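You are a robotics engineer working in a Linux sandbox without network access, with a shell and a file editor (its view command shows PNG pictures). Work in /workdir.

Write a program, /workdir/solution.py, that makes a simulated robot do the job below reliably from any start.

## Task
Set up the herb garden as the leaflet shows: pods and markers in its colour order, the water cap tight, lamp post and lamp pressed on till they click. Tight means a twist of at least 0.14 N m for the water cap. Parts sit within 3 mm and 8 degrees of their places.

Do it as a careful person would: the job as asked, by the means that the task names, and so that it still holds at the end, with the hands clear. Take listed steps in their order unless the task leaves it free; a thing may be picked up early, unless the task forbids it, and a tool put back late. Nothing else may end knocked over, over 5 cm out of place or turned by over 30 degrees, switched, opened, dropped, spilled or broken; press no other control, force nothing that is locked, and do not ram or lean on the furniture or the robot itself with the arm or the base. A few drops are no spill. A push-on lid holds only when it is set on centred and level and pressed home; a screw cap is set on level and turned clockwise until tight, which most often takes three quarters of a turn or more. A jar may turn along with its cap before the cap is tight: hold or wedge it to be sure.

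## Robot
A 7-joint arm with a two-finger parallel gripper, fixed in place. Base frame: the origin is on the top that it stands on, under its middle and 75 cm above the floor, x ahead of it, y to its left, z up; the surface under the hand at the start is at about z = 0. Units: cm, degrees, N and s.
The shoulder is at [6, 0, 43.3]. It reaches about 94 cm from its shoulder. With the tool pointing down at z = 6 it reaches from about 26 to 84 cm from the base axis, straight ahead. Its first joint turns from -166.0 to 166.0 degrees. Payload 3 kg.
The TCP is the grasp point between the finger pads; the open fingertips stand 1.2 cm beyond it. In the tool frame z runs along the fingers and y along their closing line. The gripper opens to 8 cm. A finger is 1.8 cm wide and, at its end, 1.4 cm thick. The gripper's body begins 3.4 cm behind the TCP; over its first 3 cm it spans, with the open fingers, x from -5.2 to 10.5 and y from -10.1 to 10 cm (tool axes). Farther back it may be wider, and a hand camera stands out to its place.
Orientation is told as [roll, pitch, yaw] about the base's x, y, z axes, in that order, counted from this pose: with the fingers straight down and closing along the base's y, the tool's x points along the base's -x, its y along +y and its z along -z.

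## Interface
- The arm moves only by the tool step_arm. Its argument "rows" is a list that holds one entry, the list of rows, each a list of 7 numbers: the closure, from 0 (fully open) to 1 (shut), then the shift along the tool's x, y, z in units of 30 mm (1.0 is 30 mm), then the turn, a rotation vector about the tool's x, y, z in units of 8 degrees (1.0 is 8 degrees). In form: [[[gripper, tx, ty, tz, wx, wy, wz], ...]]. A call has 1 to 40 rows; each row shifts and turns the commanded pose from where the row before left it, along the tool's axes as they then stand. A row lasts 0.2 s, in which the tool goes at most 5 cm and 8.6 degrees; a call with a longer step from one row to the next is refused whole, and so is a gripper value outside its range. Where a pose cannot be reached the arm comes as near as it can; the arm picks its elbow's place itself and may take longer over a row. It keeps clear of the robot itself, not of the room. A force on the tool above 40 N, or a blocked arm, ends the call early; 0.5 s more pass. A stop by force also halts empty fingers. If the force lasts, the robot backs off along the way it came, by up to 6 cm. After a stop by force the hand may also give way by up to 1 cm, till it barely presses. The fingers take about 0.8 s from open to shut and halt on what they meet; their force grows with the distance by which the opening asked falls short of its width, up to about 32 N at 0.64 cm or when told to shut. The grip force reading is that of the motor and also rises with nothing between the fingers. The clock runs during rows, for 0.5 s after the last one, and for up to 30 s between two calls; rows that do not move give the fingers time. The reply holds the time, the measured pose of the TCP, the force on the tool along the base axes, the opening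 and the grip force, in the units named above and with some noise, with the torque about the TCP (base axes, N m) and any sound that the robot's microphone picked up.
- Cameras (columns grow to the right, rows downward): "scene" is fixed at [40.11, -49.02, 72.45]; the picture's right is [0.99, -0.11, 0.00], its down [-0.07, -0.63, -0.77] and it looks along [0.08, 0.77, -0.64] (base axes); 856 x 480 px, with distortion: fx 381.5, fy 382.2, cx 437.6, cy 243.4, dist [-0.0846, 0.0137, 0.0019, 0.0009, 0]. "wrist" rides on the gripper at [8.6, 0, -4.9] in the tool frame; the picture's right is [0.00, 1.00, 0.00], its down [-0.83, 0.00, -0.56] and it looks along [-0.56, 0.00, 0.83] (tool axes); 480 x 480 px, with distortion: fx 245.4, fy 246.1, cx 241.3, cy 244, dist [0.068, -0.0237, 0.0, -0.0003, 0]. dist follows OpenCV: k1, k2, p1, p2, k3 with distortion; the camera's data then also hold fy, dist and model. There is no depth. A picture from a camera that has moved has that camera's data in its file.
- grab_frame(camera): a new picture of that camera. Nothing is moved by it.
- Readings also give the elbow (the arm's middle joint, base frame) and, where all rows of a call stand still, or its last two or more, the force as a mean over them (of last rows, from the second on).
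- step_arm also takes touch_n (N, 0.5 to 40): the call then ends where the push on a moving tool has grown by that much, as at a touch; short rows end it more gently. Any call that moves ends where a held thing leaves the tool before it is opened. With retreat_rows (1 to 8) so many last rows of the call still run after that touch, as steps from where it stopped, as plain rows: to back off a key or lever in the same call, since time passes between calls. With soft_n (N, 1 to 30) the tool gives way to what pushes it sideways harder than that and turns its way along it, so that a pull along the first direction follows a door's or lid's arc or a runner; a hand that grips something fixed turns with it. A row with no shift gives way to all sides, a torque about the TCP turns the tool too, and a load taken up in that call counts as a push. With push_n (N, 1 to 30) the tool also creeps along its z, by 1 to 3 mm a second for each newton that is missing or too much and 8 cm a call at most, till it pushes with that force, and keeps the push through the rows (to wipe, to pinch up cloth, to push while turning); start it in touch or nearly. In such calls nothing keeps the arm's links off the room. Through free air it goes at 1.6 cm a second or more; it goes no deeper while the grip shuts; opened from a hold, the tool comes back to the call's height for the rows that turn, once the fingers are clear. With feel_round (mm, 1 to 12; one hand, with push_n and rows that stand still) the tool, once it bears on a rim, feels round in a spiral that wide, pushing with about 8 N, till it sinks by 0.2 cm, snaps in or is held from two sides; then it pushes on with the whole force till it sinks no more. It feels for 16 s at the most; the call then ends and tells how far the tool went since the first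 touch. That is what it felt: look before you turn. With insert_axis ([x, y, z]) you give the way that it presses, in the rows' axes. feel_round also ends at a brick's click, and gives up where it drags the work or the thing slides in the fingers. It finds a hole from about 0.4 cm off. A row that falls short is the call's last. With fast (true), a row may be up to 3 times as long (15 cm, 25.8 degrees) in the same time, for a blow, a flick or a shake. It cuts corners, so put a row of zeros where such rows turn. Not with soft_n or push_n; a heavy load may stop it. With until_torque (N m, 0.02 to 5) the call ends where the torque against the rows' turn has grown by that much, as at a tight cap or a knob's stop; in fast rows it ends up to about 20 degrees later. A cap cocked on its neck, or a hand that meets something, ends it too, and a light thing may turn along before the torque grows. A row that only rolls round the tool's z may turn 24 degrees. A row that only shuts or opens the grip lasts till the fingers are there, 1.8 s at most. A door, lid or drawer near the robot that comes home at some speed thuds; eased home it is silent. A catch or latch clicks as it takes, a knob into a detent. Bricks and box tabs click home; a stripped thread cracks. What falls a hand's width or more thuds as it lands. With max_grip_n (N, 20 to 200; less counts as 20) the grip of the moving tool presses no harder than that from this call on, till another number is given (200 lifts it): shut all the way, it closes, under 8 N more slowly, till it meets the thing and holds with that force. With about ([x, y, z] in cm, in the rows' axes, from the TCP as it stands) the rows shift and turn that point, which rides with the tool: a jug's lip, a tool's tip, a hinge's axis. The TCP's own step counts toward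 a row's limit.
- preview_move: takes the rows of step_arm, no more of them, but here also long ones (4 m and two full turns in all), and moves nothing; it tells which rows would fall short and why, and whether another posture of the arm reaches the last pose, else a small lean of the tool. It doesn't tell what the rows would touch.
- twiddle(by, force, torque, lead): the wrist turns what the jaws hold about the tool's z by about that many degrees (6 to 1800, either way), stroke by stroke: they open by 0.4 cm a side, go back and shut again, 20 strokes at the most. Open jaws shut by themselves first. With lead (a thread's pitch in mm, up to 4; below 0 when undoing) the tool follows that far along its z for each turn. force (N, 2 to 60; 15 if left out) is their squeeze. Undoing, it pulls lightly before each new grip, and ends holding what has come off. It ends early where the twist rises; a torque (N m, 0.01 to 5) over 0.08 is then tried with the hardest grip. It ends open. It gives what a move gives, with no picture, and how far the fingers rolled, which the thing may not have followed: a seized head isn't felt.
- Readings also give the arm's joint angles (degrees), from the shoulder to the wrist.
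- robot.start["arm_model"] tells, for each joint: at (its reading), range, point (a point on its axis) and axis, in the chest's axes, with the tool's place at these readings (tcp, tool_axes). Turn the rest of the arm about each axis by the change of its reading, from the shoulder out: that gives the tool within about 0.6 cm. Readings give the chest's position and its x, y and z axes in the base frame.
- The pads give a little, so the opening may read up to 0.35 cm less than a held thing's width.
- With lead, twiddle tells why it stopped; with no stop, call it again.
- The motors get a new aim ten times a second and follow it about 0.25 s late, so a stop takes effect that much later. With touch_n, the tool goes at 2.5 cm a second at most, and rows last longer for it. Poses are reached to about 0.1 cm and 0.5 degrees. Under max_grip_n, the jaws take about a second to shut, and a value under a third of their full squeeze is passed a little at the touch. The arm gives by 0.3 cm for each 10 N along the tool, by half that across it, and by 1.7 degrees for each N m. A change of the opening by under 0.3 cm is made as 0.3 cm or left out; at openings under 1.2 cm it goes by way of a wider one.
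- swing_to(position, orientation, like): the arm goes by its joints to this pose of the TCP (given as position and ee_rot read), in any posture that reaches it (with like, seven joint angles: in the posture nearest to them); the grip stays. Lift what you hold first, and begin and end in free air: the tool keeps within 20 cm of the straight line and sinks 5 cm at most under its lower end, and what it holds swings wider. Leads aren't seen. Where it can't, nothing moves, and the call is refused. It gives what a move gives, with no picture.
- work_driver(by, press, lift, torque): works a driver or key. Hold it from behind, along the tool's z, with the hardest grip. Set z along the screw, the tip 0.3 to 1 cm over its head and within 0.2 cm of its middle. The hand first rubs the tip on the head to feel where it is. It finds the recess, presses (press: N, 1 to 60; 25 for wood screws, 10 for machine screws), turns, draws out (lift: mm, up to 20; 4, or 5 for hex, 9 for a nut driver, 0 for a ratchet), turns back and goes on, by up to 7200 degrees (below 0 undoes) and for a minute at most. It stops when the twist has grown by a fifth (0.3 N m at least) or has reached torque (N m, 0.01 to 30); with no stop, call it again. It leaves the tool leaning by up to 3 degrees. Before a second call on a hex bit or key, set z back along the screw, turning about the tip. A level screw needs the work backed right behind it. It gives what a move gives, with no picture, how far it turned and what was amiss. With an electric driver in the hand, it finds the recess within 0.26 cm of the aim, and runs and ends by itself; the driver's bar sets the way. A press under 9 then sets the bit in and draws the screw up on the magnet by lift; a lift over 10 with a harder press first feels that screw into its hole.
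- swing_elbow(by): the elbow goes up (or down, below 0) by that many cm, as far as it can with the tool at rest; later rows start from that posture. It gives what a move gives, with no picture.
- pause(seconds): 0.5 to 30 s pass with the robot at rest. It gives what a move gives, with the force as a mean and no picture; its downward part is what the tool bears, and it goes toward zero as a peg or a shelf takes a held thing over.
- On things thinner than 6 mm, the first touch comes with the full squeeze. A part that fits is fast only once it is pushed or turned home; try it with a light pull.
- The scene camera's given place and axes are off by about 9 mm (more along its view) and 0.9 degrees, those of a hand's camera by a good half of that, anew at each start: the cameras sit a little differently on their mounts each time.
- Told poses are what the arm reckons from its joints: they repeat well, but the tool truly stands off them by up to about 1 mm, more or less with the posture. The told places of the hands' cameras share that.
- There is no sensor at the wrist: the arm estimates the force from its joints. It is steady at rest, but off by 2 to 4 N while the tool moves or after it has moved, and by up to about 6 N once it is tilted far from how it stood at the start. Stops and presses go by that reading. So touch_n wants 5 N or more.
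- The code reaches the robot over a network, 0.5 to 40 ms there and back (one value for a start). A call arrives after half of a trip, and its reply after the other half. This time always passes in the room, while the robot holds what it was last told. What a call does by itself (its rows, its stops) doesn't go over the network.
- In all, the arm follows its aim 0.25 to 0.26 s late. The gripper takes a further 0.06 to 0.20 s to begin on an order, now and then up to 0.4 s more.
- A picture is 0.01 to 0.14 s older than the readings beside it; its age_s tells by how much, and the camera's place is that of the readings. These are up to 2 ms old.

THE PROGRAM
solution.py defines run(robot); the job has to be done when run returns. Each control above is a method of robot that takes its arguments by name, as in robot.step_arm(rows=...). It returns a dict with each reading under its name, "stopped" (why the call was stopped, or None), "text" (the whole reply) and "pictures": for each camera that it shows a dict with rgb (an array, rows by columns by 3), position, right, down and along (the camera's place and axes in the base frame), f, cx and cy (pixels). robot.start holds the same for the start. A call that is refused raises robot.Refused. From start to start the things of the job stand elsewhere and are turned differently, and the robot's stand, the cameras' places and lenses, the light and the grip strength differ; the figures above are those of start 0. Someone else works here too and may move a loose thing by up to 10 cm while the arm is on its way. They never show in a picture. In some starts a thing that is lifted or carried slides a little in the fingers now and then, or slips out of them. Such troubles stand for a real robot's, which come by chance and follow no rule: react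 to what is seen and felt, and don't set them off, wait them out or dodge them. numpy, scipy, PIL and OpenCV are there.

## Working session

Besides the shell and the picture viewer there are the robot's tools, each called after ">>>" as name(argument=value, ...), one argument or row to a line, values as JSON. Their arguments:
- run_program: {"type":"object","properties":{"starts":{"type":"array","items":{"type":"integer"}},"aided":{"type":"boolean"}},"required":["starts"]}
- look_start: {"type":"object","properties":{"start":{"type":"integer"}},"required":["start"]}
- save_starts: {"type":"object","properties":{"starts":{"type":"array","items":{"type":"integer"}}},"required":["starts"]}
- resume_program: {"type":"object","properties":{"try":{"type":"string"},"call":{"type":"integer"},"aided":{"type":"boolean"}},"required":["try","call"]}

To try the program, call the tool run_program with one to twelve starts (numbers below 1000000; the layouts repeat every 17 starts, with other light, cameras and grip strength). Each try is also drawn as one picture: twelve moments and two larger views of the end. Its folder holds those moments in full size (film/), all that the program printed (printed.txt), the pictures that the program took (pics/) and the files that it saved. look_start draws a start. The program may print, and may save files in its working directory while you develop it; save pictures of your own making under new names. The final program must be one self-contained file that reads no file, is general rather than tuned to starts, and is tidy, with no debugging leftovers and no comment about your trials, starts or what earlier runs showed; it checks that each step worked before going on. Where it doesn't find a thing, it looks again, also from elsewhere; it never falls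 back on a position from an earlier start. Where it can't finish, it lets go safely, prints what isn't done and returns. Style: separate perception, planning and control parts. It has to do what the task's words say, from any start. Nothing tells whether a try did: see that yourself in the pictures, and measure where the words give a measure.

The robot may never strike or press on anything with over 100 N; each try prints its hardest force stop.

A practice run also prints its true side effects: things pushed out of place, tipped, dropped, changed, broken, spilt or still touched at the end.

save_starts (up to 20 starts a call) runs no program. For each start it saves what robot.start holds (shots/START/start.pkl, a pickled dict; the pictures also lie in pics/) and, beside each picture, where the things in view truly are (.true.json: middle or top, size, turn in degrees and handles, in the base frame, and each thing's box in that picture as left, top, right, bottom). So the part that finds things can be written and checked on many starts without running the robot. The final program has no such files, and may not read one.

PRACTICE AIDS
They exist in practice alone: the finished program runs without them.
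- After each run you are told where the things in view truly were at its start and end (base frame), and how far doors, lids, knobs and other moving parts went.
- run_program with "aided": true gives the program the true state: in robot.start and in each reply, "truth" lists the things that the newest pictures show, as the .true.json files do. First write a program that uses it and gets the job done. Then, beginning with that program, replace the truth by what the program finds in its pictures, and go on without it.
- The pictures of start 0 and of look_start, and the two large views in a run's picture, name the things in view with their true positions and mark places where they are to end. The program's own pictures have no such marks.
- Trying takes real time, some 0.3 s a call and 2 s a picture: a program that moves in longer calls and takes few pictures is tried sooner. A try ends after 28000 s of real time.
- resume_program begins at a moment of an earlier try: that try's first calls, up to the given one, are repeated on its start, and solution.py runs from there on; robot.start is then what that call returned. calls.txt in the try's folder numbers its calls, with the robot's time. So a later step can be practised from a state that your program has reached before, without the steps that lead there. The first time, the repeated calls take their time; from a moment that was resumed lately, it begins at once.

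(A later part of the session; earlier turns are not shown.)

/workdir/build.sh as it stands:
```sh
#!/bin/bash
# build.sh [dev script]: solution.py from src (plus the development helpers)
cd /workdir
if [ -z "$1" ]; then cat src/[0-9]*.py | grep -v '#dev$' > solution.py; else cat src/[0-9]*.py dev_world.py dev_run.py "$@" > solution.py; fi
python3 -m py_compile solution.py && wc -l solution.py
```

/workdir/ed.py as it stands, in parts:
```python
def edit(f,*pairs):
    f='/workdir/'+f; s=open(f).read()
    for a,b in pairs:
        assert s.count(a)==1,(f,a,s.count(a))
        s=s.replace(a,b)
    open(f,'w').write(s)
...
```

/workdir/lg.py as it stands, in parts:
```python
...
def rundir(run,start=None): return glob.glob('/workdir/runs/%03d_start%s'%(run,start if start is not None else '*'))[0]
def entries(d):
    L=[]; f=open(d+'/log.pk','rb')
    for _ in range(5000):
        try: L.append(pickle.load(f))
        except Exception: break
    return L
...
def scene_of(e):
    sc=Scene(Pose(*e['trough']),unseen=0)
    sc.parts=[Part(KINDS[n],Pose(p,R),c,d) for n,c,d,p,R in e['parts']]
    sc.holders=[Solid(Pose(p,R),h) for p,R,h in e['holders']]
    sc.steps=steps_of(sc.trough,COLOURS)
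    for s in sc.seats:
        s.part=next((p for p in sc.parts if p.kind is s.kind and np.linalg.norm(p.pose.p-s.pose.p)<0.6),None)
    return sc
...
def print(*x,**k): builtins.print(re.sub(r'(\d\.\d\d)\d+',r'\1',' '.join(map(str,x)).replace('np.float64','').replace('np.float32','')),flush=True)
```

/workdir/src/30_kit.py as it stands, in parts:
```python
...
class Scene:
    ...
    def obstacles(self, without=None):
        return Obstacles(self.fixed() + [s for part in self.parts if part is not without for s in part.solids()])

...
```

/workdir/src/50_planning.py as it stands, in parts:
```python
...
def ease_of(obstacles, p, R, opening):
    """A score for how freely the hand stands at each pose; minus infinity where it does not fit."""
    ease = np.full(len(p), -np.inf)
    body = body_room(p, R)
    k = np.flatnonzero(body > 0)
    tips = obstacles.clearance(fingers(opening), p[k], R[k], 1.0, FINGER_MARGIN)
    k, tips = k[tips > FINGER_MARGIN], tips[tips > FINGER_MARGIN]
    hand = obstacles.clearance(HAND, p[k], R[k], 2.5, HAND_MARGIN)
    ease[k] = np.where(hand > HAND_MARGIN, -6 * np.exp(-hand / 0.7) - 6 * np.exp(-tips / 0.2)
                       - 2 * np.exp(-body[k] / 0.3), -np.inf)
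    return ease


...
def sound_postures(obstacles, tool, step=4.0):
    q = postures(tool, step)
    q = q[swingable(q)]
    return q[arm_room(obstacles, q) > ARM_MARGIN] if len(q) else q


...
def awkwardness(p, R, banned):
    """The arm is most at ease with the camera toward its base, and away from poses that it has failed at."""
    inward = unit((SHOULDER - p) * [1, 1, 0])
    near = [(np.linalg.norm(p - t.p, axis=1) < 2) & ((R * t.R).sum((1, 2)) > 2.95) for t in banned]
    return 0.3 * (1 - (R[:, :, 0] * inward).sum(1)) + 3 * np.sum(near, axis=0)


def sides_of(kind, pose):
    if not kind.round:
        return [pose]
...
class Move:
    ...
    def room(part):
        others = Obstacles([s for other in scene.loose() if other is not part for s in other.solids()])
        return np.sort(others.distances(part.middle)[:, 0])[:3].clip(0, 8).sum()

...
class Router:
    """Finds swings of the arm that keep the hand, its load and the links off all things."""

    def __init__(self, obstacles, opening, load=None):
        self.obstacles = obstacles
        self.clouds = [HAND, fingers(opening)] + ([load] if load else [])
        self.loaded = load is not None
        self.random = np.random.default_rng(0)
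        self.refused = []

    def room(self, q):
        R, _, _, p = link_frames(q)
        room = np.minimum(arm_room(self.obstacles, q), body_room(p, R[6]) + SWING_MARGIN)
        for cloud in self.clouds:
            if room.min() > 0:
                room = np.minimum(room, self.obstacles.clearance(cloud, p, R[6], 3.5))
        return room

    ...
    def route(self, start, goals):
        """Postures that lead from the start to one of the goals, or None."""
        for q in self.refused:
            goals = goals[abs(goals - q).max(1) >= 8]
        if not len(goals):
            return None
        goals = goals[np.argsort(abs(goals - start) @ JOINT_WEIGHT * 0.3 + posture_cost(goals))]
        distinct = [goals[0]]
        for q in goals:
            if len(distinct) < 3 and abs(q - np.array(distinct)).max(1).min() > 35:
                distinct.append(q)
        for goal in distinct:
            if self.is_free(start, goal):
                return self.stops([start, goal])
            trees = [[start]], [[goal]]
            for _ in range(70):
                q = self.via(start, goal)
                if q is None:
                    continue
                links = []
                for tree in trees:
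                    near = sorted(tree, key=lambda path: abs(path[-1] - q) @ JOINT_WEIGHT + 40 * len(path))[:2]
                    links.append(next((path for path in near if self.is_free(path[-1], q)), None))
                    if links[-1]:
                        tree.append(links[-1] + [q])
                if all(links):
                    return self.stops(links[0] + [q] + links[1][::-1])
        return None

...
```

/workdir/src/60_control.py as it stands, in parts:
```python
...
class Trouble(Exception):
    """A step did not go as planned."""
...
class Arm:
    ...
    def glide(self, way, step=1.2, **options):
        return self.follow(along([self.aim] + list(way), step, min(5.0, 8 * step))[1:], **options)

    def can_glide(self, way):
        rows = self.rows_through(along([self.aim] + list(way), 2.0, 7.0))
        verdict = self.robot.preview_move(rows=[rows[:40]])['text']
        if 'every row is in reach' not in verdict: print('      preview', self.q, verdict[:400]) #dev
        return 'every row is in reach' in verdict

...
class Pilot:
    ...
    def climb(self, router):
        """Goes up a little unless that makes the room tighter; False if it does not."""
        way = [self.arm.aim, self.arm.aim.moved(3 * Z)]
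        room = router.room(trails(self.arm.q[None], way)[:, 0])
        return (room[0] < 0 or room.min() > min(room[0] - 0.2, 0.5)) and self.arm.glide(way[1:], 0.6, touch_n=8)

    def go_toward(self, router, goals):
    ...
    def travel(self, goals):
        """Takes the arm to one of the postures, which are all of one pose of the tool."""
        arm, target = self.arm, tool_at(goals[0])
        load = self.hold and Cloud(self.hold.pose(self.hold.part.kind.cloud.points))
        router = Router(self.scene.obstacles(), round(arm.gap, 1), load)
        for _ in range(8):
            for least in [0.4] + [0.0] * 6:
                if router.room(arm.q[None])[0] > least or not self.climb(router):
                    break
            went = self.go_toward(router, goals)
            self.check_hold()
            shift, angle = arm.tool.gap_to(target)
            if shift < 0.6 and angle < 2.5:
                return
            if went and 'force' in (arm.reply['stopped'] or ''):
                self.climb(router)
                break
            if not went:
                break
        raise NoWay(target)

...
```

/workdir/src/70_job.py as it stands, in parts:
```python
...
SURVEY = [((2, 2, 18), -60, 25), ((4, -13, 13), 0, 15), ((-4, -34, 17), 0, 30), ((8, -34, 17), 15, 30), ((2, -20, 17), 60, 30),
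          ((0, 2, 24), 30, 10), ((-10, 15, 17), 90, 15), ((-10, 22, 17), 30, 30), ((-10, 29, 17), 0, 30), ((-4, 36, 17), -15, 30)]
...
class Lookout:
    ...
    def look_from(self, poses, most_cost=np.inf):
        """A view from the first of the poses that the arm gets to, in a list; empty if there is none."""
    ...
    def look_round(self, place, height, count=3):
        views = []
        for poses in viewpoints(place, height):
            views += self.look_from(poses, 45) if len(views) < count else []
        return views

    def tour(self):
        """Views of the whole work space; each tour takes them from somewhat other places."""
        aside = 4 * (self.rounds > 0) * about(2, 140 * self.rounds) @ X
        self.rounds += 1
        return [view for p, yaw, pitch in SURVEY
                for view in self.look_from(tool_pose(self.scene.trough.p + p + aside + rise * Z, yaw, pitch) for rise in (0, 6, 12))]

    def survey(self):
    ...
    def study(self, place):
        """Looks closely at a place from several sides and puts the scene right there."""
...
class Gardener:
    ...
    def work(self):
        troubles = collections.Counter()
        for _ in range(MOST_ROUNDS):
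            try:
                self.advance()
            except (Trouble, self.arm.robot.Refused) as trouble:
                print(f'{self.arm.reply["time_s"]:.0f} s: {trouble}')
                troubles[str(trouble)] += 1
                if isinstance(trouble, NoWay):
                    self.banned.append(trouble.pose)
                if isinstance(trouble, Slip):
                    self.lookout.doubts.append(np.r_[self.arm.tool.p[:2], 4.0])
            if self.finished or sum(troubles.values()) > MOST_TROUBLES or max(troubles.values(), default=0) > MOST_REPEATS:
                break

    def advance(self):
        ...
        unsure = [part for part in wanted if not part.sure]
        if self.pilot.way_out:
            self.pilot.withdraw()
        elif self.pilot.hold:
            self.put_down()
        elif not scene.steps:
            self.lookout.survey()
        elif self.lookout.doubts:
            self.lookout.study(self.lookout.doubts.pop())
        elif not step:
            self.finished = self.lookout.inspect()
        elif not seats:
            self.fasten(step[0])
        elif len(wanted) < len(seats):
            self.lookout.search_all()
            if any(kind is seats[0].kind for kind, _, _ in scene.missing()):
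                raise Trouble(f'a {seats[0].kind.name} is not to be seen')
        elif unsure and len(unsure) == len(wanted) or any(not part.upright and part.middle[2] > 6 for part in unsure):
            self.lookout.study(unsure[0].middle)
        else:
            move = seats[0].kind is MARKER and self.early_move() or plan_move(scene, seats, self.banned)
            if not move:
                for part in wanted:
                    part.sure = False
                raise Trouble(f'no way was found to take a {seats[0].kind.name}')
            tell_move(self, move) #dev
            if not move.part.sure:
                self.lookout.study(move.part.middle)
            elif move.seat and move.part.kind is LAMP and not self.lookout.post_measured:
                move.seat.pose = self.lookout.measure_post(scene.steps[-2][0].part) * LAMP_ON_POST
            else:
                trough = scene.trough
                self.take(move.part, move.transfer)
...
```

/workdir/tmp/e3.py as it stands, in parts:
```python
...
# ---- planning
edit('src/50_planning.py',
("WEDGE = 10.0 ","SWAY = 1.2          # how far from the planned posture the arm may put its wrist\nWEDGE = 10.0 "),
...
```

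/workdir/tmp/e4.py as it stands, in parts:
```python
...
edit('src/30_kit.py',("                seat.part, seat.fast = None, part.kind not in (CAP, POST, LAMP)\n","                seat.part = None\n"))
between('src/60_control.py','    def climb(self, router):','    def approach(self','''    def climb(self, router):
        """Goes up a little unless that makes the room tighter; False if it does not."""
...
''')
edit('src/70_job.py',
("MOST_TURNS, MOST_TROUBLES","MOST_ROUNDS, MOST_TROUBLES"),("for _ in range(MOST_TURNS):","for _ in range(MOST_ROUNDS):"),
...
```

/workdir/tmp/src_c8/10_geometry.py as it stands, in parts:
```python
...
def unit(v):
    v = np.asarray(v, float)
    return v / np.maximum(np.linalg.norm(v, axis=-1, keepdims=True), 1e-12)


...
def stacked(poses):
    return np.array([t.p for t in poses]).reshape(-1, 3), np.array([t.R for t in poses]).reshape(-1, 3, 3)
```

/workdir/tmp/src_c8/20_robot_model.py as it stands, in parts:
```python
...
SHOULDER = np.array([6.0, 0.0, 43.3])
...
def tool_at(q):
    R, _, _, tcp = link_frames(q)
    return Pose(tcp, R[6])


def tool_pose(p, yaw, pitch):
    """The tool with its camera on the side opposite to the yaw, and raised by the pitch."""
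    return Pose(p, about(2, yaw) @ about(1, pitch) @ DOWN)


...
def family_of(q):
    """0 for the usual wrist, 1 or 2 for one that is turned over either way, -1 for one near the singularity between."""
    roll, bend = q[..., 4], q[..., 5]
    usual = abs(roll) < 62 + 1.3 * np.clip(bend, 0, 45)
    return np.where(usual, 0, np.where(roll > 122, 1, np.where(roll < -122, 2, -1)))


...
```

```bash
cd /workdir && cat > tmp/e1.py <<'E'
exec(open('ed.py').read())
edit('src/50_planning.py',
("""                       - 2 * np.exp(-body[k] / 0.3), -np.inf)""","""                       - 2 * np.exp(-body[k] / 0.3) - 2 * np.exp(-body[k] / 0.05), -np.inf)"""),
("""    inward = unit((SHOULDER - p) * [1, 1, 0])
    near = [(np.linalg.norm(p - t.p, axis=1) < 2) & ((R * t.R).sum((1, 2)) > 2.95) for t in banned]
    return 0.3 * (1 - (R[:, :, 0] * inward).sum(1)) + 3 * np.sum(near, axis=0)
""","""    inward = unit((SHOULDER - p) * [1, 1, 0])
    bp, bR = stacked(banned)
    shift = np.linalg.norm(p - bp[:, None], axis=2)
    angle = np.degrees(np.arccos(np.clip((np.einsum('bij,nij->bn', bR, R) - 1) / 2, -1, 1)))
    same, near = np.exp(-(shift / 0.3) ** 2 - (angle / 1.8) ** 2).sum(0), ((shift < 2) & (angle < 13)).sum(0)
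    return 0.3 * (1 - (R[:, :, 0] * inward).sum(1)) + 5 * same + 2 * np.minimum(near, 3)
"""),
('''    """Finds swings of the arm that keep the hand, its load and the links off all things."""

''','''    """Finds swings of the arm that keep the hand, its load and the links off all things."""
    random = np.random.default_rng(0)

'''),
("        self.random = np.random.default_rng(0)\n",""),
("for _ in range(70):","for _ in range(300):"))
edit('src/60_control.py',
("""        return (room[0] < 0 or room.min() > min(room[0] - 0.2, 0.5)) and self.arm.glide(way[1:], 0.6, touch_n=8)
""","""        free = room[0] < 0 or room.min() > min(room[0] - 0.2, 0.5)
        return free and self.arm.can_glide(way[1:]) and self.arm.glide(way[1:], 0.6, touch_n=8)
"""),
("""        router = Router(self.scene.obstacles(), round(arm.gap, 1), load)
        for _ in range(8):
            for least in [0.4] + [0.0] * 6:
                if router.room(arm.q[None])[0] > least or not self.climb(router):
                    break
            went""","""        router = Router(self.scene.obstacles(), round(arm.gap, 1), load)
        for _ in range(8):
            for least in [0.4] + [0.0] * 6:
                if router.room(arm.q[None])[0] > least or not self.climb(router):
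                    break
            if router.room(arm.q[None])[0] <= 0:        # it can't climb out of the space that has not been seen
                router.obstacles = replace(self.scene, unseen=0.0).obstacles()
            went"""))
edit('src/70_job.py',
("""            views += self.look_from(poses, 45) if len(views) < count else []
        return views
""","""            views += self.look_from(poses, 45) if len(views) < count else []
        return views or self.tour()
"""),
("""        return [view for p, yaw, pitch in SURVEY
                for view in self.look_from(tool_pose(self.scene.trough.p + p + aside + rise * Z, yaw, pitch) for rise in (0, 6, 12))]
""","""        views = [view for p, yaw, pitch in SURVEY
                 for view in self.look_from(tool_pose(self.scene.trough.p + p + aside + rise * Z, yaw, pitch) for rise in (0, 6, 12))]
        if not views:
            raise Trouble('the camera got to no place to look from')
        return views
"""),
("""            except (Trouble, self.arm.robot.Refused) as trouble:
                print(f'{self.arm.reply["time_s"]:.0f} s: {trouble}')
                troubles[str(trouble)] += 1
                if isinstance(trouble, NoWay):
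                    self.banned.append(trouble.pose)
""","""            except Exception as trouble:
                print(f'{self.arm.reply["time_s"]:.0f} s: {trouble}')
                if not isinstance(trouble, Trouble): print('UNEXPECTED', traceback.format_exc()) #dev
                troubles[str(trouble)] += 1
                if isinstance(trouble, NoWay):
                    self.banned.append(trouble.pose)
                if isinstance(trouble, NoWay) and troubles[str(trouble)] % 2 == 0:
                    self.lookout.doubts.append(trouble.pose.p)
"""),
("""            self.lookout.study(self.lookout.doubts.pop())
""","""            self.lookout.study(self.lookout.doubts[-1])
            self.lookout.doubts.pop()
"""),
("""            if not move:
                for part in wanted:
""","""            if not move:
                self.banned.clear()
                for part in wanted:
"""),
("""            except (Trouble, self.arm.robot.Refused) as trouble:
                print(trouble)
""","""            except Exception as trouble:
                print(trouble)
"""))
E
python3 tmp/e1.py && cat > tmp/rt2.py <<'E'
exec(open('lib.py').read()); exec(open('lg.py').read())
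rng=np.random.default_rng(1); fails=0; n=0; ts=[]
for s in (200,203,206,208):
    L=entries(rundir(27,s))
    for _ in range(60):
        i,j=sorted(rng.integers(11,len(L),2)); a,b=L[i],L[j]; sc=scene_of(b); ob=sc.obstacles(); r=Router(ob,5.0)
        if r.room(np.array([a['q'],b['q']])).min()<1.3: continue
        goals=sound_postures(ob,tool_at(a['q'])); goals=goals[family_of(goals)==family_of(a['q'])]
        if not len(goals): continue
        t=time.time(); path=r.route(b['q'],goals); ts.append(time.time()-t); n+=1
        if not path: fails+=1; print(s,i,j,b['q'].round(),a['q'].round(),'%.1f'%ts[-1])
print(n,fails,np.mean(ts),np.max(ts))
E
timeout 500 python3 tmp/rt2.py
```

```text
172 0 0.01 0.22
```

```bash
cd /workdir && ./build.sh ex/none.py
```

```text
2720 solution.py
```

>>> run_program(
  starts=[201,204,206,211,212,213,214,215,216,217,221],
)

```text
start 201: the program ran to its end; ended at 1524 s after 920 calls; force stops 0; side effects: none; picture: runs/028_start201/film.png
truly, at the start (base frame, cm): net pot middle [7.0, 40.5, 2.4], turned 104.0 degrees; seed pod middle [9.6, 28.2, 3.4], turned 151.0 degrees; pod dome middle [30.7, -7.5, 3.4], turned -168.0 degrees; herb marker middle [18.0, -5.8, 3.4], turned -90.0 degrees; net pot middle [30.8, 44.4, 4.1], turned 157.0 degrees; seed pod middle [21.5, 36.1, 4.6], turned -5.0 degrees; pod dome middle [29.2, -19.9, 3.4], turned 106.0 degrees; herb marker middle [18.0, 4.2, 3.4], turned -90.0 degrees; net pot middle [41.3, 48.3, 4.1], turned 171.0 degrees; seed pod middle [13.9, 48.9, 4.6], turned 152.0 degrees; pod dome middle [37.9, -14.6, 3.4], turned 38.0 degrees; herb marker middle [18.0, -10.8, 3.4], turned -90.0 degrees; net pot middle [39.5, 41.0, 4.1], turned -90.0 degrees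; seed pod middle [13.9, 34.5, 4.6], turned -171.0 degrees; pod dome middle [42.6, -25.0, 2.2], turned 3.0 degrees; herb marker middle [18.0, -0.8, 3.4], turned -90.0 degrees
truly, at the end (base frame, cm): net pot middle [36.0, 8.7, 7.3], turned -72.0 degrees; seed pod middle [35.5, 30.3, 8.2], turned 126.0 degrees; pod dome middle [35.9, 15.9, 11.4], turned -107.0 degrees; herb marker middle [30.9, 30.2, 9.2], turned -88.0 degrees; net pot middle [35.6, 30.3, 7.3], turned 144.0 degrees; seed pod middle [35.7, 23.1, 8.2], turned -23.0 degrees; pod dome middle [35.7, 23.0, 11.4], turned -143.0 degrees; herb marker middle [31.0, 23.0, 9.2], turned -89.0 degrees; net pot middle [35.7, 23.1, 7.3], turned 153.0 degrees; seed pod middle [35.8, 15.9, 8.2], turned 105.0 degrees; pod dome middle [35.6, 30.3, 11.4], turned 128.0 degrees; herb marker middle [31.1, 15.8, 9.2], turned -89.0 degrees; net pot middle [35.9, 15.9, 7.3], turned -159.0 degrees; seed pod middle [36.0, 8.7, 8.2], turned 120.0 degrees; pod dome middle [36.1, 8.7, 11.4], turned 15.0 degrees; herb marker middle [31.2, 8.6, 9.2], turned -89.0 degrees
The herb garden is set up.
end 1524 s, real 2747 s

start 204: the program ran to its end; ended at 1495 s after 906 calls; force stops 0; side effects: none; picture: runs/028_start204/film.png
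truly, at the start (base frame, cm): net pot middle [25.4, 48.7, 4.1], turned 117.0 degrees; seed pod middle [17.6, 34.5, 4.6], turned -75.0 degrees; pod dome middle [32.6, -8.0, 3.4], turned 73.0 degrees; herb marker middle [18.0, -5.8, 3.4], turned -90.0 degrees; net pot middle [6.6, 42.5, 2.4], turned 102.0 degrees; seed pod middle [26.2, 41.3, 4.6], turned 55.0 degrees; pod dome middle [31.7, -22.2, 3.4], turned 171.0 degrees; herb marker middle [18.0, 4.2, 3.4], turned -90.0 degrees; net pot middle [39.5, 49.2, 4.1], turned -90.0 degrees; seed pod middle [10.1, 33.0, 3.4], turned 128.0 degrees; pod dome middle [39.5, -9.6, 3.4], turned -90.0 degrees; herb marker middle [18.0, -10.8, 3.4], turned -90.0 degrees; net pot middle [35.4, 40.8, 4.1], turned -115.0 degrees; seed pod middle [26.5, 28.6, 4.6], turned 96.0 degrees; pod dome middle [41.1, -18.0, 3.4], turned -90.0 degrees; herb marker middle [18.0, -0.8, 3.4], turned -90.0 degrees
truly, at the end (base frame, cm): net pot middle [36.0, 16.0, 7.3], turned 77.0 degrees; seed pod middle [36.0, 30.4, 8.2], turned -96.0 degrees; pod dome middle [36.1, 8.8, 11.4], turned 135.0 degrees; herb marker middle [31.4, 30.3, 9.2], turned -90.0 degrees; net pot middle [36.0, 8.8, 7.3], turned -131.0 degrees; seed pod middle [36.0, 23.2, 8.2], turned 34.0 degrees; pod dome middle [36.1, 30.4, 11.4], turned -79.0 degrees; herb marker middle [31.4, 23.1, 9.2], turned -90.0 degrees; net pot middle [36.0, 30.4, 7.3], turned -100.0 degrees; seed pod middle [35.9, 15.9, 8.2], turned 97.0 degrees; pod dome middle [35.9, 16.0, 11.4], turned 43.0 degrees; herb marker middle [31.4, 16.0, 9.2], turned -91.0 degrees; net pot middle [36.1, 23.2, 7.3], turned -136.0 degrees; seed pod middle [36.0, 8.8, 8.2], turned 85.0 degrees; pod dome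 middle [36.1, 23.2, 11.4], turned -20.0 degrees; herb marker middle [31.4, 8.8, 9.2], turned -90.0 degrees
856 s: the finger did not dip in between the markers
876 s: the hand met something on its way down
The herb garden is set up.
end 1495 s, real 2578 s

start 206: the program ran to its end; ended at 1506 s after 930 calls; force stops 0; side effects: none; picture: runs/028_start206/film.png
truly, at the start (base frame, cm): net pot middle [13.9, 36.0, 4.1], turned -49.0 degrees; seed pod middle [22.4, 42.9, 4.6], turned 9.0 degrees; pod dome middle [28.0, -11.1, 3.4], turned -57.0 degrees; herb marker middle [18.0, -5.8, 3.4], turned -90.0 degrees; net pot middle [31.0, 41.0, 4.1], turned -90.0 degrees; seed pod middle [21.7, 26.7, 4.6], turned -126.0 degrees; pod dome middle [28.6, -18.4, 3.4], turned 167.0 degrees; herb marker middle [18.0, 4.2, 3.4], turned -90.0 degrees; net pot middle [26.2, 49.6, 4.1], turned 53.0 degrees; seed pod middle [13.7, 46.0, 4.6], turned -117.0 degrees; pod dome middle [39.5, -9.6, 3.4], turned -90.0 degrees; herb marker middle [18.0, -10.8, 3.4], turned -90.0 degrees; net pot middle [41.1, 47.1, 4.1], turned 148.0 degrees; seed pod middle [23.9, 34.9, 4.6], turned -123.0 degrees; pod dome middle [46.9, -18.1, 3.4], turned -28.0 degrees; herb marker middle [18.0, -0.8, 3.4], turned -90.0 degrees
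truly, at the end (base frame, cm): net pot middle [36.0, 23.2, 7.3], turned -96.0 degrees; seed pod middle [35.9, 30.4, 8.2], turned -10.0 degrees; pod dome middle [36.1, 16.1, 11.4], turned 43.0 degrees; herb marker middle [31.3, 30.4, 9.2], turned -90.0 degrees; net pot middle [36.0, 16.0, 7.3], turned -137.0 degrees; seed pod middle [36.0, 23.3, 8.2], turned -166.0 degrees; pod dome middle [35.9, 8.9, 11.4], turned -106.0 degrees; herb marker middle [31.3, 23.2, 9.2], turned -90.0 degrees; net pot middle [36.0, 8.9, 7.3], turned 12.0 degrees; seed pod middle [36.0, 16.0, 8.2], turned -167.0 degrees; pod dome middle [36.0, 30.4, 11.4], turned 53.0 degrees; herb marker middle [31.3, 16.0, 9.2], turned -90.0 degrees; net pot middle [36.0, 30.4, 7.3], turned 147.0 degrees; seed pod middle [35.9, 8.8, 8.2], turned -140.0 degrees; pod dome middle [36.0, 23.2, 11.4], turned 28.0 degrees; herb marker middle [31.3, 8.8, 9.2], turned -90.0 degrees
197 s: the net pot is no longer where it was
319 s: the green pod slipped out of the fingers
442 s: the hand met something on its way down
The herb garden is set up.
end 1506 s, real 2635 s

start 211: the program ran to its end; ended at 1370 s after 816 calls; force stops 0; side effects: none; picture: runs/028_start211/film.png
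truly, at the start (base frame, cm): net pot middle [31.0, 49.2, 4.1], turned -90.0 degrees; seed pod middle [13.5, 28.8, 4.6], turned -57.0 degrees; pod dome middle [27.6, -11.2, 3.4], turned -25.0 degrees; herb marker middle [18.0, -5.8, 3.4], turned -90.0 degrees; net pot middle [31.0, 41.0, 4.1], turned -90.0 degrees; seed pod middle [19.4, 35.4, 4.6], turned -4.0 degrees; pod dome middle [29.4, -21.1, 3.4], turned -38.0 degrees; herb marker middle [18.0, 4.2, 3.4], turned -90.0 degrees; net pot middle [10.7, 36.9, 2.9], turned 110.0 degrees; seed pod middle [16.1, 46.0, 4.6], turned -67.0 degrees; pod dome middle [39.5, -9.6, 3.4], turned -90.0 degrees; herb marker middle [18.0, -10.8, 3.4], turned -90.0 degrees; net pot middle [39.5, 41.0, 4.1], turned -90.0 degrees; seed pod middle [10.8, 48.1, 3.4], turned 6.0 degrees; pod dome middle [44.3, -19.8, 3.4], turned 115.0 degrees; herb marker middle [18.0, -0.8, 3.4], turned -90.0 degrees
truly, at the end (base frame, cm): net pot middle [35.8, 15.9, 7.3], turned -120.0 degrees; seed pod middle [36.0, 30.3, 8.2], turned -88.0 degrees; pod dome middle [35.6, 8.8, 11.4], turned 87.0 degrees; herb marker middle [31.3, 30.4, 9.2], turned -91.0 degrees; net pot middle [35.8, 8.8, 7.3], turned -123.0 degrees; seed pod middle [35.8, 23.2, 8.2], turned -34.0 degrees; pod dome middle [35.8, 16.0, 11.4], turned 72.0 degrees; herb marker middle [31.2, 23.2, 9.2], turned -91.0 degrees; net pot middle [36.0, 30.4, 7.3], turned 39.0 degrees; seed pod middle [35.8, 16.0, 8.2], turned -141.0 degrees; pod dome middle [35.9, 23.2, 11.4], turned 47.0 degrees; herb marker middle [31.2, 16.0, 9.2], turned -91.0 degrees; net pot middle [35.9, 23.2, 7.3], turned -160.0 degrees; seed pod middle [35.7, 8.7, 8.2], turned -57.0 degrees; pod dome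 middle [36.1, 30.4, 11.4], turned -165.0 degrees; herb marker middle [31.1, 8.8, 9.2], turned -91.0 degrees
811 s: the purple marker stands otherwise than thought
817 s: the purple marker stands otherwise than thought
1263 s: the lamp stands otherwise than thought
The herb garden is set up.
end 1370 s, real 2411 s

start 212: the program ran to its end; ended at 1321 s after 768 calls; force stops 0; side effects: none; picture: runs/028_start212/film.png
truly, at the start (base frame, cm): net pot middle [31.0, 54.2, 4.1], turned -90.0 degrees; seed pod middle [17.6, 35.4, 4.6], turned 130.0 degrees; pod dome middle [31.0, -4.6, 3.4], turned -90.0 degrees; herb marker middle [18.0, -0.8, 3.4], turned -90.0 degrees; net pot middle [24.6, 46.9, 4.1], turned -62.0 degrees; seed pod middle [13.1, 50.0, 4.6], turned -131.0 degrees; pod dome middle [31.8, -14.5, 3.4], turned -91.0 degrees; herb marker middle [18.0, 9.2, 3.4], turned -90.0 degrees; net pot middle [39.5, 54.2, 4.1], turned -90.0 degrees; seed pod middle [9.5, 41.8, 3.4], turned -153.0 degrees; pod dome middle [39.5, -4.6, 3.4], turned -90.0 degrees; herb marker middle [18.0, -5.8, 3.4], turned -90.0 degrees; net pot middle [39.5, 46.0, 4.1], turned -90.0 degrees; seed pod middle [24.5, 36.8, 4.6], turned 127.0 degrees; pod dome middle [40.7, -13.0, 3.4], turned -109.0 degrees; herb marker middle [18.0, 4.2, 3.4], turned -90.0 degrees
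truly, at the end (base frame, cm): net pot middle [35.9, 28.5, 7.3], turned -122.0 degrees; seed pod middle [35.9, 35.7, 8.2], turned 121.0 degrees; pod dome middle [35.7, 14.0, 11.4], turned -130.0 degrees; herb marker middle [31.3, 35.7, 9.2], turned -90.0 degrees; net pot middle [35.9, 35.7, 7.3], turned -80.0 degrees; seed pod middle [35.9, 28.5, 8.2], turned -162.0 degrees; pod dome middle [35.9, 35.8, 11.4], turned -2.0 degrees; herb marker middle [31.2, 28.5, 9.2], turned -90.0 degrees; net pot middle [35.8, 21.3, 7.3], turned -102.0 degrees; seed pod middle [35.8, 21.3, 8.2], turned 159.0 degrees; pod dome middle [35.8, 21.4, 11.4], turned 50.0 degrees; herb marker middle [31.1, 21.3, 9.2], turned -90.0 degrees; net pot middle [35.7, 14.0, 7.3], turned -165.0 degrees; seed pod middle [35.7, 14.0, 8.2], turned 127.0 degrees; pod dome middle [35.9, 28.5, 11.4], turned -50.0 degrees; herb marker middle [31.0, 14.0, 9.2], turned -90.0 degrees
The herb garden is set up.
end 1321 s, real 2272 s

start 213: the program ran to its end; ended at 1376 s after 860 calls; force stops 0; side effects: none; picture: runs/028_start213/film.png
truly, at the start (base frame, cm): net pot middle [9.9, 39.3, 2.4], turned 129.0 degrees; seed pod middle [9.3, 30.1, 3.4], turned 83.0 degrees; pod dome middle [26.5, -10.4, 3.4], turned -64.0 degrees; herb marker middle [18.0, -5.8, 3.4], turned -90.0 degrees; net pot middle [29.7, 48.0, 4.1], turned -60.0 degrees; seed pod middle [18.3, 32.7, 4.6], turned -143.0 degrees; pod dome middle [28.8, -17.8, 3.4], turned -120.0 degrees; herb marker middle [18.0, 4.2, 3.4], turned -90.0 degrees; net pot middle [37.3, 49.1, 4.1], turned 89.0 degrees; seed pod middle [25.6, 28.8, 4.6], turned -5.0 degrees; pod dome middle [39.9, -7.2, 3.4],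 turned 77.0 degrees; herb marker middle [18.0, -10.8, 3.4], turned -90.0 degrees; net pot middle [31.6, 39.9, 4.1], turned 11.0 degrees; seed pod middle [15.3, 42.2, 4.6], turned 51.0 degrees; pod dome middle [44.2, -20.0, 3.4], turned 19.0 degrees; herb marker middle [18.0, -0.8, 3.4], turned -90.0 degrees
truly, at the end (base frame, cm): net pot middle [36.0, 8.6, 7.3], turned 56.0 degrees; seed pod middle [35.8, 30.1, 8.2], turned -137.0 degrees; pod dome middle [36.1, 8.7, 11.4], turned -64.0 degrees; herb marker middle [31.1, 30.2, 9.2], turned -90.0 degrees; net pot middle [35.9, 15.8, 7.3], turned -90.0 degrees; seed pod middle [35.9, 23.0, 8.2], turned -153.0 degrees; pod dome middle [35.8, 15.8, 11.4], turned -30.0 degrees; herb marker middle [31.1, 22.9, 9.2], turned -90.0 degrees; net pot middle [35.9, 23.0, 7.3], turned 69.0 degrees; seed pod middle [35.9, 15.8, 8.2], turned 5.0 degrees; pod dome middle [35.8, 30.2, 11.4], turned -133.0 degrees; herb marker middle [31.2, 15.7, 9.2], turned -90.0 degrees; net pot middle [35.8, 30.2, 7.3], turned -17.0 degrees; seed pod middle [36.0, 8.6, 8.2], turned -18.0 degrees; pod dome middle [35.9, 23.0, 11.4], turned 90.0 degrees; herb marker middle [31.2, 8.6, 9.2], turned -90.0 degrees
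The herb garden is set up.
end 1376 s, real 2250 s

start 214: the program ran to its end; ended at 1345 s after 837 calls; force stops 0; side effects: none; picture: runs/028_start214/film.png
truly, at the start (base frame, cm): net pot middle [22.3, 48.7, 4.1], turned -13.0 degrees; seed pod middle [10.4, 31.6, 3.4], turned 144.0 degrees; pod dome middle [25.0, -13.3, 3.4], turned 85.0 degrees; herb marker middle [18.0, -5.8, 3.4], turned -90.0 degrees; net pot middle [6.2, 42.1, 2.3], turned -77.0 degrees; seed pod middle [32.2, 43.0, 4.6], turned 128.0 degrees; pod dome middle [36.4, -17.3, 3.4], turned 139.0 degrees; herb marker middle [18.0, 4.2, 3.4], turned -90.0 degrees; net pot middle [39.5, 49.2, 4.1], turned -90.0 degrees; seed pod middle [25.8, 33.3, 4.6], turned 104.0 degrees; pod dome middle [39.5, -9.6, 3.4], turned -90.0 degrees; herb marker middle [18.0, -10.8, 3.4], turned -90.0 degrees; net pot middle [39.5, 41.0, 4.1], turned -90.0 degrees; seed pod middle [23.3, 41.1, 4.6], turned -4.0 degrees; pod dome middle [44.6, -18.8, 3.4], turned -111.0 degrees; herb marker middle [18.0, -0.8, 3.4], turned -90.0 degrees
truly, at the end (base frame, cm): net pot middle [35.9, 30.4, 7.3], turned -34.0 degrees; seed pod middle [35.9, 30.4, 8.2], turned 143.0 degrees; pod dome middle [36.1, 8.7, 11.4], turned 35.0 degrees; herb marker middle [31.3, 30.4, 9.2], turned -90.0 degrees; net pot middle [36.0, 8.7, 7.3], turned 96.0 degrees; seed pod middle [36.0, 23.1, 8.2], turned 108.0 degrees; pod dome middle [36.1, 23.1, 11.4], turned -150.0 degrees; herb marker middle [31.3, 23.2, 9.2], turned -90.0 degrees; net pot middle [36.0, 23.1, 7.3], turned -110.0 degrees; seed pod middle [35.9, 16.0, 8.2], turned 105.0 degrees; pod dome middle [35.9, 30.4, 11.4], turned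 50.0 degrees; herb marker middle [31.3, 15.9, 9.2], turned -90.0 degrees; net pot middle [36.0, 16.0, 7.3], turned -169.0 degrees; seed pod middle [36.0, 8.7, 8.2], turned -75.0 degrees; pod dome middle [36.0, 16.1, 11.4], turned -40.0 degrees; herb marker middle [31.3, 8.7, 9.2], turned -90.0 degrees
The herb garden is set up.
end 1345 s, real 2269 s

start 215: the program ran to its end; ended at 2128 s after 1259 calls; force stops 0; side effects: none; picture: runs/028_start215/film.png
truly, at the start (base frame, cm): net pot middle [7.1, 49.3, 2.4], turned -77.0 degrees; seed pod middle [9.5, 28.1, 3.4], turned 57.0 degrees; pod dome middle [31.8, -9.5, 3.4], turned 83.0 degrees; herb marker middle [18.0, -5.8, 3.4], turned -90.0 degrees; net pot middle [27.6, 40.6, 4.1], turned 2.0 degrees; seed pod middle [9.3, 37.7, 3.4], turned -10.0 degrees; pod dome middle [39.0, -25.2, 2.2], turned 177.0 degrees; herb marker middle [18.0, 4.2, 3.4], turned -90.0 degrees; net pot middle [39.5, 49.2, 4.1], turned -90.0 degrees; seed pod middle [18.9, 39.8, 4.6], turned 168.0 degrees; pod dome middle [38.7, -13.1, 3.4], turned -97.0 degrees; herb marker middle [18.0, -10.8, 3.4], turned -90.0 degrees; net pot middle [39.5, 41.0, 4.1], turned -90.0 degrees; seed pod middle [18.3, 33.4, 4.6], turned 118.0 degrees; pod dome middle [45.6, -20.3, 3.4], turned 100.0 degrees; herb marker middle [18.0, -0.8, 3.4], turned -90.0 degrees
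truly, at the end (base frame, cm): net pot middle [36.3, 8.6, 7.3], turned 121.0 degrees; seed pod middle [36.4, 30.1, 8.2], turned 18.0 degrees; pod dome middle [36.4, 23.1, 11.4], turned 33.0 degrees; herb marker middle [31.7, 30.1, 9.2], turned -90.0 degrees; net pot middle [36.4, 30.1, 7.3], turned -28.0 degrees; seed pod middle [36.5, 23.0, 8.2], turned -41.0 degrees; pod dome middle [36.3, 8.6, 11.4], turned -128.0 degrees; herb marker middle [31.7, 23.0, 9.2], turned -90.0 degrees; net pot middle [36.4, 23.0, 7.3], turned -111.0 degrees; seed pod middle [36.4, 15.8, 8.2], turned 131.0 degrees; pod dome middle [36.3, 30.1, 11.4], turned -7.0 degrees; herb marker middle [31.7, 15.8, 9.2], turned -90.0 degrees; net pot middle [36.4, 15.8, 7.3], turned -170.0 degrees; seed pod middle [36.4, 8.6, 8.2], turned 52.0 degrees; pod dome middle [36.4, 15.9, 11.4], turned 169.0 degrees; herb marker middle [31.7, 8.6, 9.2], turned -90.0 degrees
720 s: the dome is no longer where it was
996 s: the dome did not go in
1959 s: the lamp slipped out of the fingers
2006 s: the lamp slipped out of the fingers
The herb garden is set up.
end 2128 s, real 4004 s

start 216: the program ran to its end; ended at 1318 s after 776 calls; force stops 0; side effects: none; picture: runs/028_start216/film.png
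truly, at the start (base frame, cm): net pot middle [22.4, 53.4, 4.1], turned 77.0 degrees; seed pod middle [19.5, 40.4, 4.6], turned 162.0 degrees; pod dome middle [29.8, -5.8, 3.4], turned -135.0 degrees; herb marker middle [18.0, -0.8, 3.4], turned -90.0 degrees; net pot middle [29.9, 49.9, 4.1], turned 96.0 degrees; seed pod middle [15.3, 52.5, 4.6], turned -39.0 degrees; pod dome middle [40.0, -11.4, 3.4], turned -108.0 degrees; herb marker middle [18.0, 9.2, 3.4], turned -90.0 degrees; net pot middle [39.5, 54.2, 4.1], turned -90.0 degrees; seed pod middle [15.5, 34.7, 4.6], turned -81.0 degrees; pod dome middle [39.5, -4.6, 3.4], turned -90.0 degrees; herb marker middle [18.0, -5.8, 3.4], turned -90.0 degrees; net pot middle [39.5, 46.0, 4.1], turned -90.0 degrees; seed pod middle [9.2, 44.5, 3.4], turned 14.0 degrees; pod dome middle [47.1, -13.2, 3.4], turned 66.0 degrees; herb marker middle [18.0, 4.2, 3.4], turned -90.0 degrees
truly, at the end (base frame, cm): net pot middle [35.7, 13.9, 7.3], turned 48.0 degrees; seed pod middle [35.9, 35.5, 8.2], turned 142.0 degrees; pod dome middle [35.9, 35.6, 11.4], turned -176.0 degrees; herb marker middle [31.3, 35.6, 9.2], turned -90.0 degrees; net pot middle [35.9, 35.6, 7.3], turned 88.0 degrees; seed pod middle [35.9, 28.3, 8.2], turned -69.0 degrees; pod dome middle [35.7, 13.9, 11.4], turned -41.0 degrees; herb marker middle [31.2, 28.3, 9.2], turned -90.0 degrees; net pot middle [35.9, 28.4, 7.3], turned -104.0 degrees; seed pod middle [35.8, 21.0, 8.2], turned -100.0 degrees; pod dome middle [35.9, 20.9, 11.4], turned 51.0 degrees; herb marker middle [31.1, 21.2, 9.2], turned -90.0 degrees; net pot middle [35.8, 21.0, 7.3], turned -159.0 degrees; seed pod middle [35.7, 13.8, 8.2], turned -51.0 degrees; pod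 dome middle [35.9, 28.4, 11.4], turned 125.0 degrees; herb marker middle [31.1, 14.0, 9.2], turned -91.0 degrees
89 s: the net pot is no longer where it was
The herb garden is set up.
end 1318 s, real 2315 s

start 217: the program ran to its end; ended at 1338 s after 796 calls; force stops 0; side effects: none; picture: runs/028_start217/film.png
truly, at the start (base frame, cm): net pot middle [31.0, 54.2, 4.1], turned -90.0 degrees; seed pod middle [30.6, 47.2, 4.6], turned -1.0 degrees; pod dome middle [31.0, -4.6, 3.4], turned -90.0 degrees; herb marker middle [18.0, -0.8, 3.4], turned -90.0 degrees; net pot middle [11.0, 48.8, 2.9], turned -40.0 degrees; seed pod middle [7.1, 36.1, 1.6], turned -89.0 degrees; pod dome middle [36.9, -12.9, 3.4], turned -135.0 degrees; herb marker middle [18.0, 9.2, 3.4], turned -90.0 degrees; net pot middle [39.5, 54.2, 4.1], turned -90.0 degrees; seed pod middle [21.5, 47.9, 4.6], turned -141.0 degrees; pod dome middle [37.9, -4.6, 3.4], turned -13.0 degrees; herb marker middle [18.0, -5.8, 3.4], turned -90.0 degrees; net pot middle [39.5, 46.0, 4.1], turned -90.0 degrees; seed pod middle [23.3, 38.2, 4.6], turned -72.0 degrees; pod dome middle [47.9, -11.9, 3.4], turned -176.0 degrees; herb marker middle [18.0, 4.2, 3.4], turned -90.0 degrees
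truly, at the end (base frame, cm): net pot middle [36.2, 13.7, 7.3], turned -131.0 degrees; seed pod middle [36.4, 35.2, 8.2], turned -12.0 degrees; pod dome middle [36.4, 13.7, 11.4], turned -131.0 degrees; herb marker middle [31.7, 35.3, 9.2], turned -91.0 degrees; net pot middle [36.4, 35.3, 7.3], turned -41.0 degrees; seed pod middle [36.4, 28.1, 8.2], turned -14.0 degrees; pod dome middle [36.4, 28.1, 11.4], turned -76.0 degrees; herb marker middle [31.7, 28.1, 9.2], turned -90.0 degrees; net pot middle [36.3, 20.9, 7.3], turned -111.0 degrees; seed pod middle [36.4, 20.9, 8.2], turned -172.0 degrees; pod dome middle [36.4, 20.9, 11.4], turned 86.0 degrees; herb marker middle [31.6, 20.9, 9.2], turned -91.0 degrees; net pot middle [36.4, 28.1, 7.3], turned -160.0 degrees; seed pod middle [36.3, 13.7, 8.2], turned -112.0 degrees; pod dome middle [36.5, 35.3, 11.4], turned -77.0 degrees; herb marker middle [31.5, 13.7, 9.2], turned -91.0 degrees
The herb garden is set up.
end 1338 s, real 2179 s

start 221: the program ran to its end; ended at 1478 s after 889 calls; force stops 0; side effects: none; picture: runs/028_start221/film.png
truly, at the start (base frame, cm): net pot middle [25.4, 48.7, 4.1], turned 117.0 degrees; seed pod middle [17.6, 34.5, 4.6], turned -75.0 degrees; pod dome middle [32.6, -8.0, 3.4], turned 73.0 degrees; herb marker middle [18.0, -5.8, 3.4], turned -90.0 degrees; net pot middle [6.6, 42.5, 2.4], turned 102.0 degrees; seed pod middle [26.2, 41.3, 4.6], turned 55.0 degrees; pod dome middle [31.7, -22.2, 3.4], turned 171.0 degrees; herb marker middle [18.0, 4.2, 3.4], turned -90.0 degrees; net pot middle [39.5, 49.2, 4.1], turned -90.0 degrees; seed pod middle [10.1, 33.0, 3.4], turned 128.0 degrees; pod dome middle [39.5, -9.6, 3.4],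 turned -90.0 degrees; net pot middle [35.4, 40.8, 4.1], turned -115.0 degrees; seed pod middle [26.5, 28.6, 4.6], turned 96.0 degrees; pod dome middle [41.1, -18.0, 3.4], turned -90.0 degrees; herb marker middle [18.0, -0.8, 3.4], turned -90.0 degrees; water cap middle [17.5, 11.2, 2.2], turned -90.0 degrees
truly, at the end (base frame, cm): net pot middle [36.0, 15.8, 7.3], turned 77.0 degrees; seed pod middle [35.9, 30.2, 8.2], turned -95.0 degrees; pod dome middle [35.9, 23.0, 11.4], turned -153.0 degrees; herb marker middle [31.1, 30.2, 9.2], turned -90.0 degrees; net pot middle [35.9, 8.6, 7.3], turned -136.0 degrees; seed pod middle [35.9, 23.0, 8.2], turned 35.0 degrees; pod dome middle [35.8, 30.2, 11.4], turned -69.0 degrees; herb marker middle [31.2, 23.0, 9.2], turned -89.0 degrees; net pot middle [35.9, 30.2, 7.3], turned -94.0 degrees; seed pod middle [35.9, 15.8, 8.2], turned 98.0 degrees; pod dome middle [36.0, 8.5, 11.4], turned 40.0 degrees; herb marker middle [31.2, 15.8, 9.2], turned -90.0 degrees; net pot middle [35.9, 23.1, 7.3], turned -120.0 degrees; seed pod middle [35.9, 8.6, 8.2], turned 86.0 degrees; pod dome middle [36.0, 15.9, 11.4], turned -25.0 degrees; herb marker middle [31.3, 8.6, 9.2], turned -90.0 degrees
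98 s: the net pot slipped out of the fingers
485 s: the dome has shifted in the fingers
489 s: the dome slipped out of the fingers
529 s: the dome is no longer where it was
The herb garden is set up.
end 1478 s, real 2471 s
```

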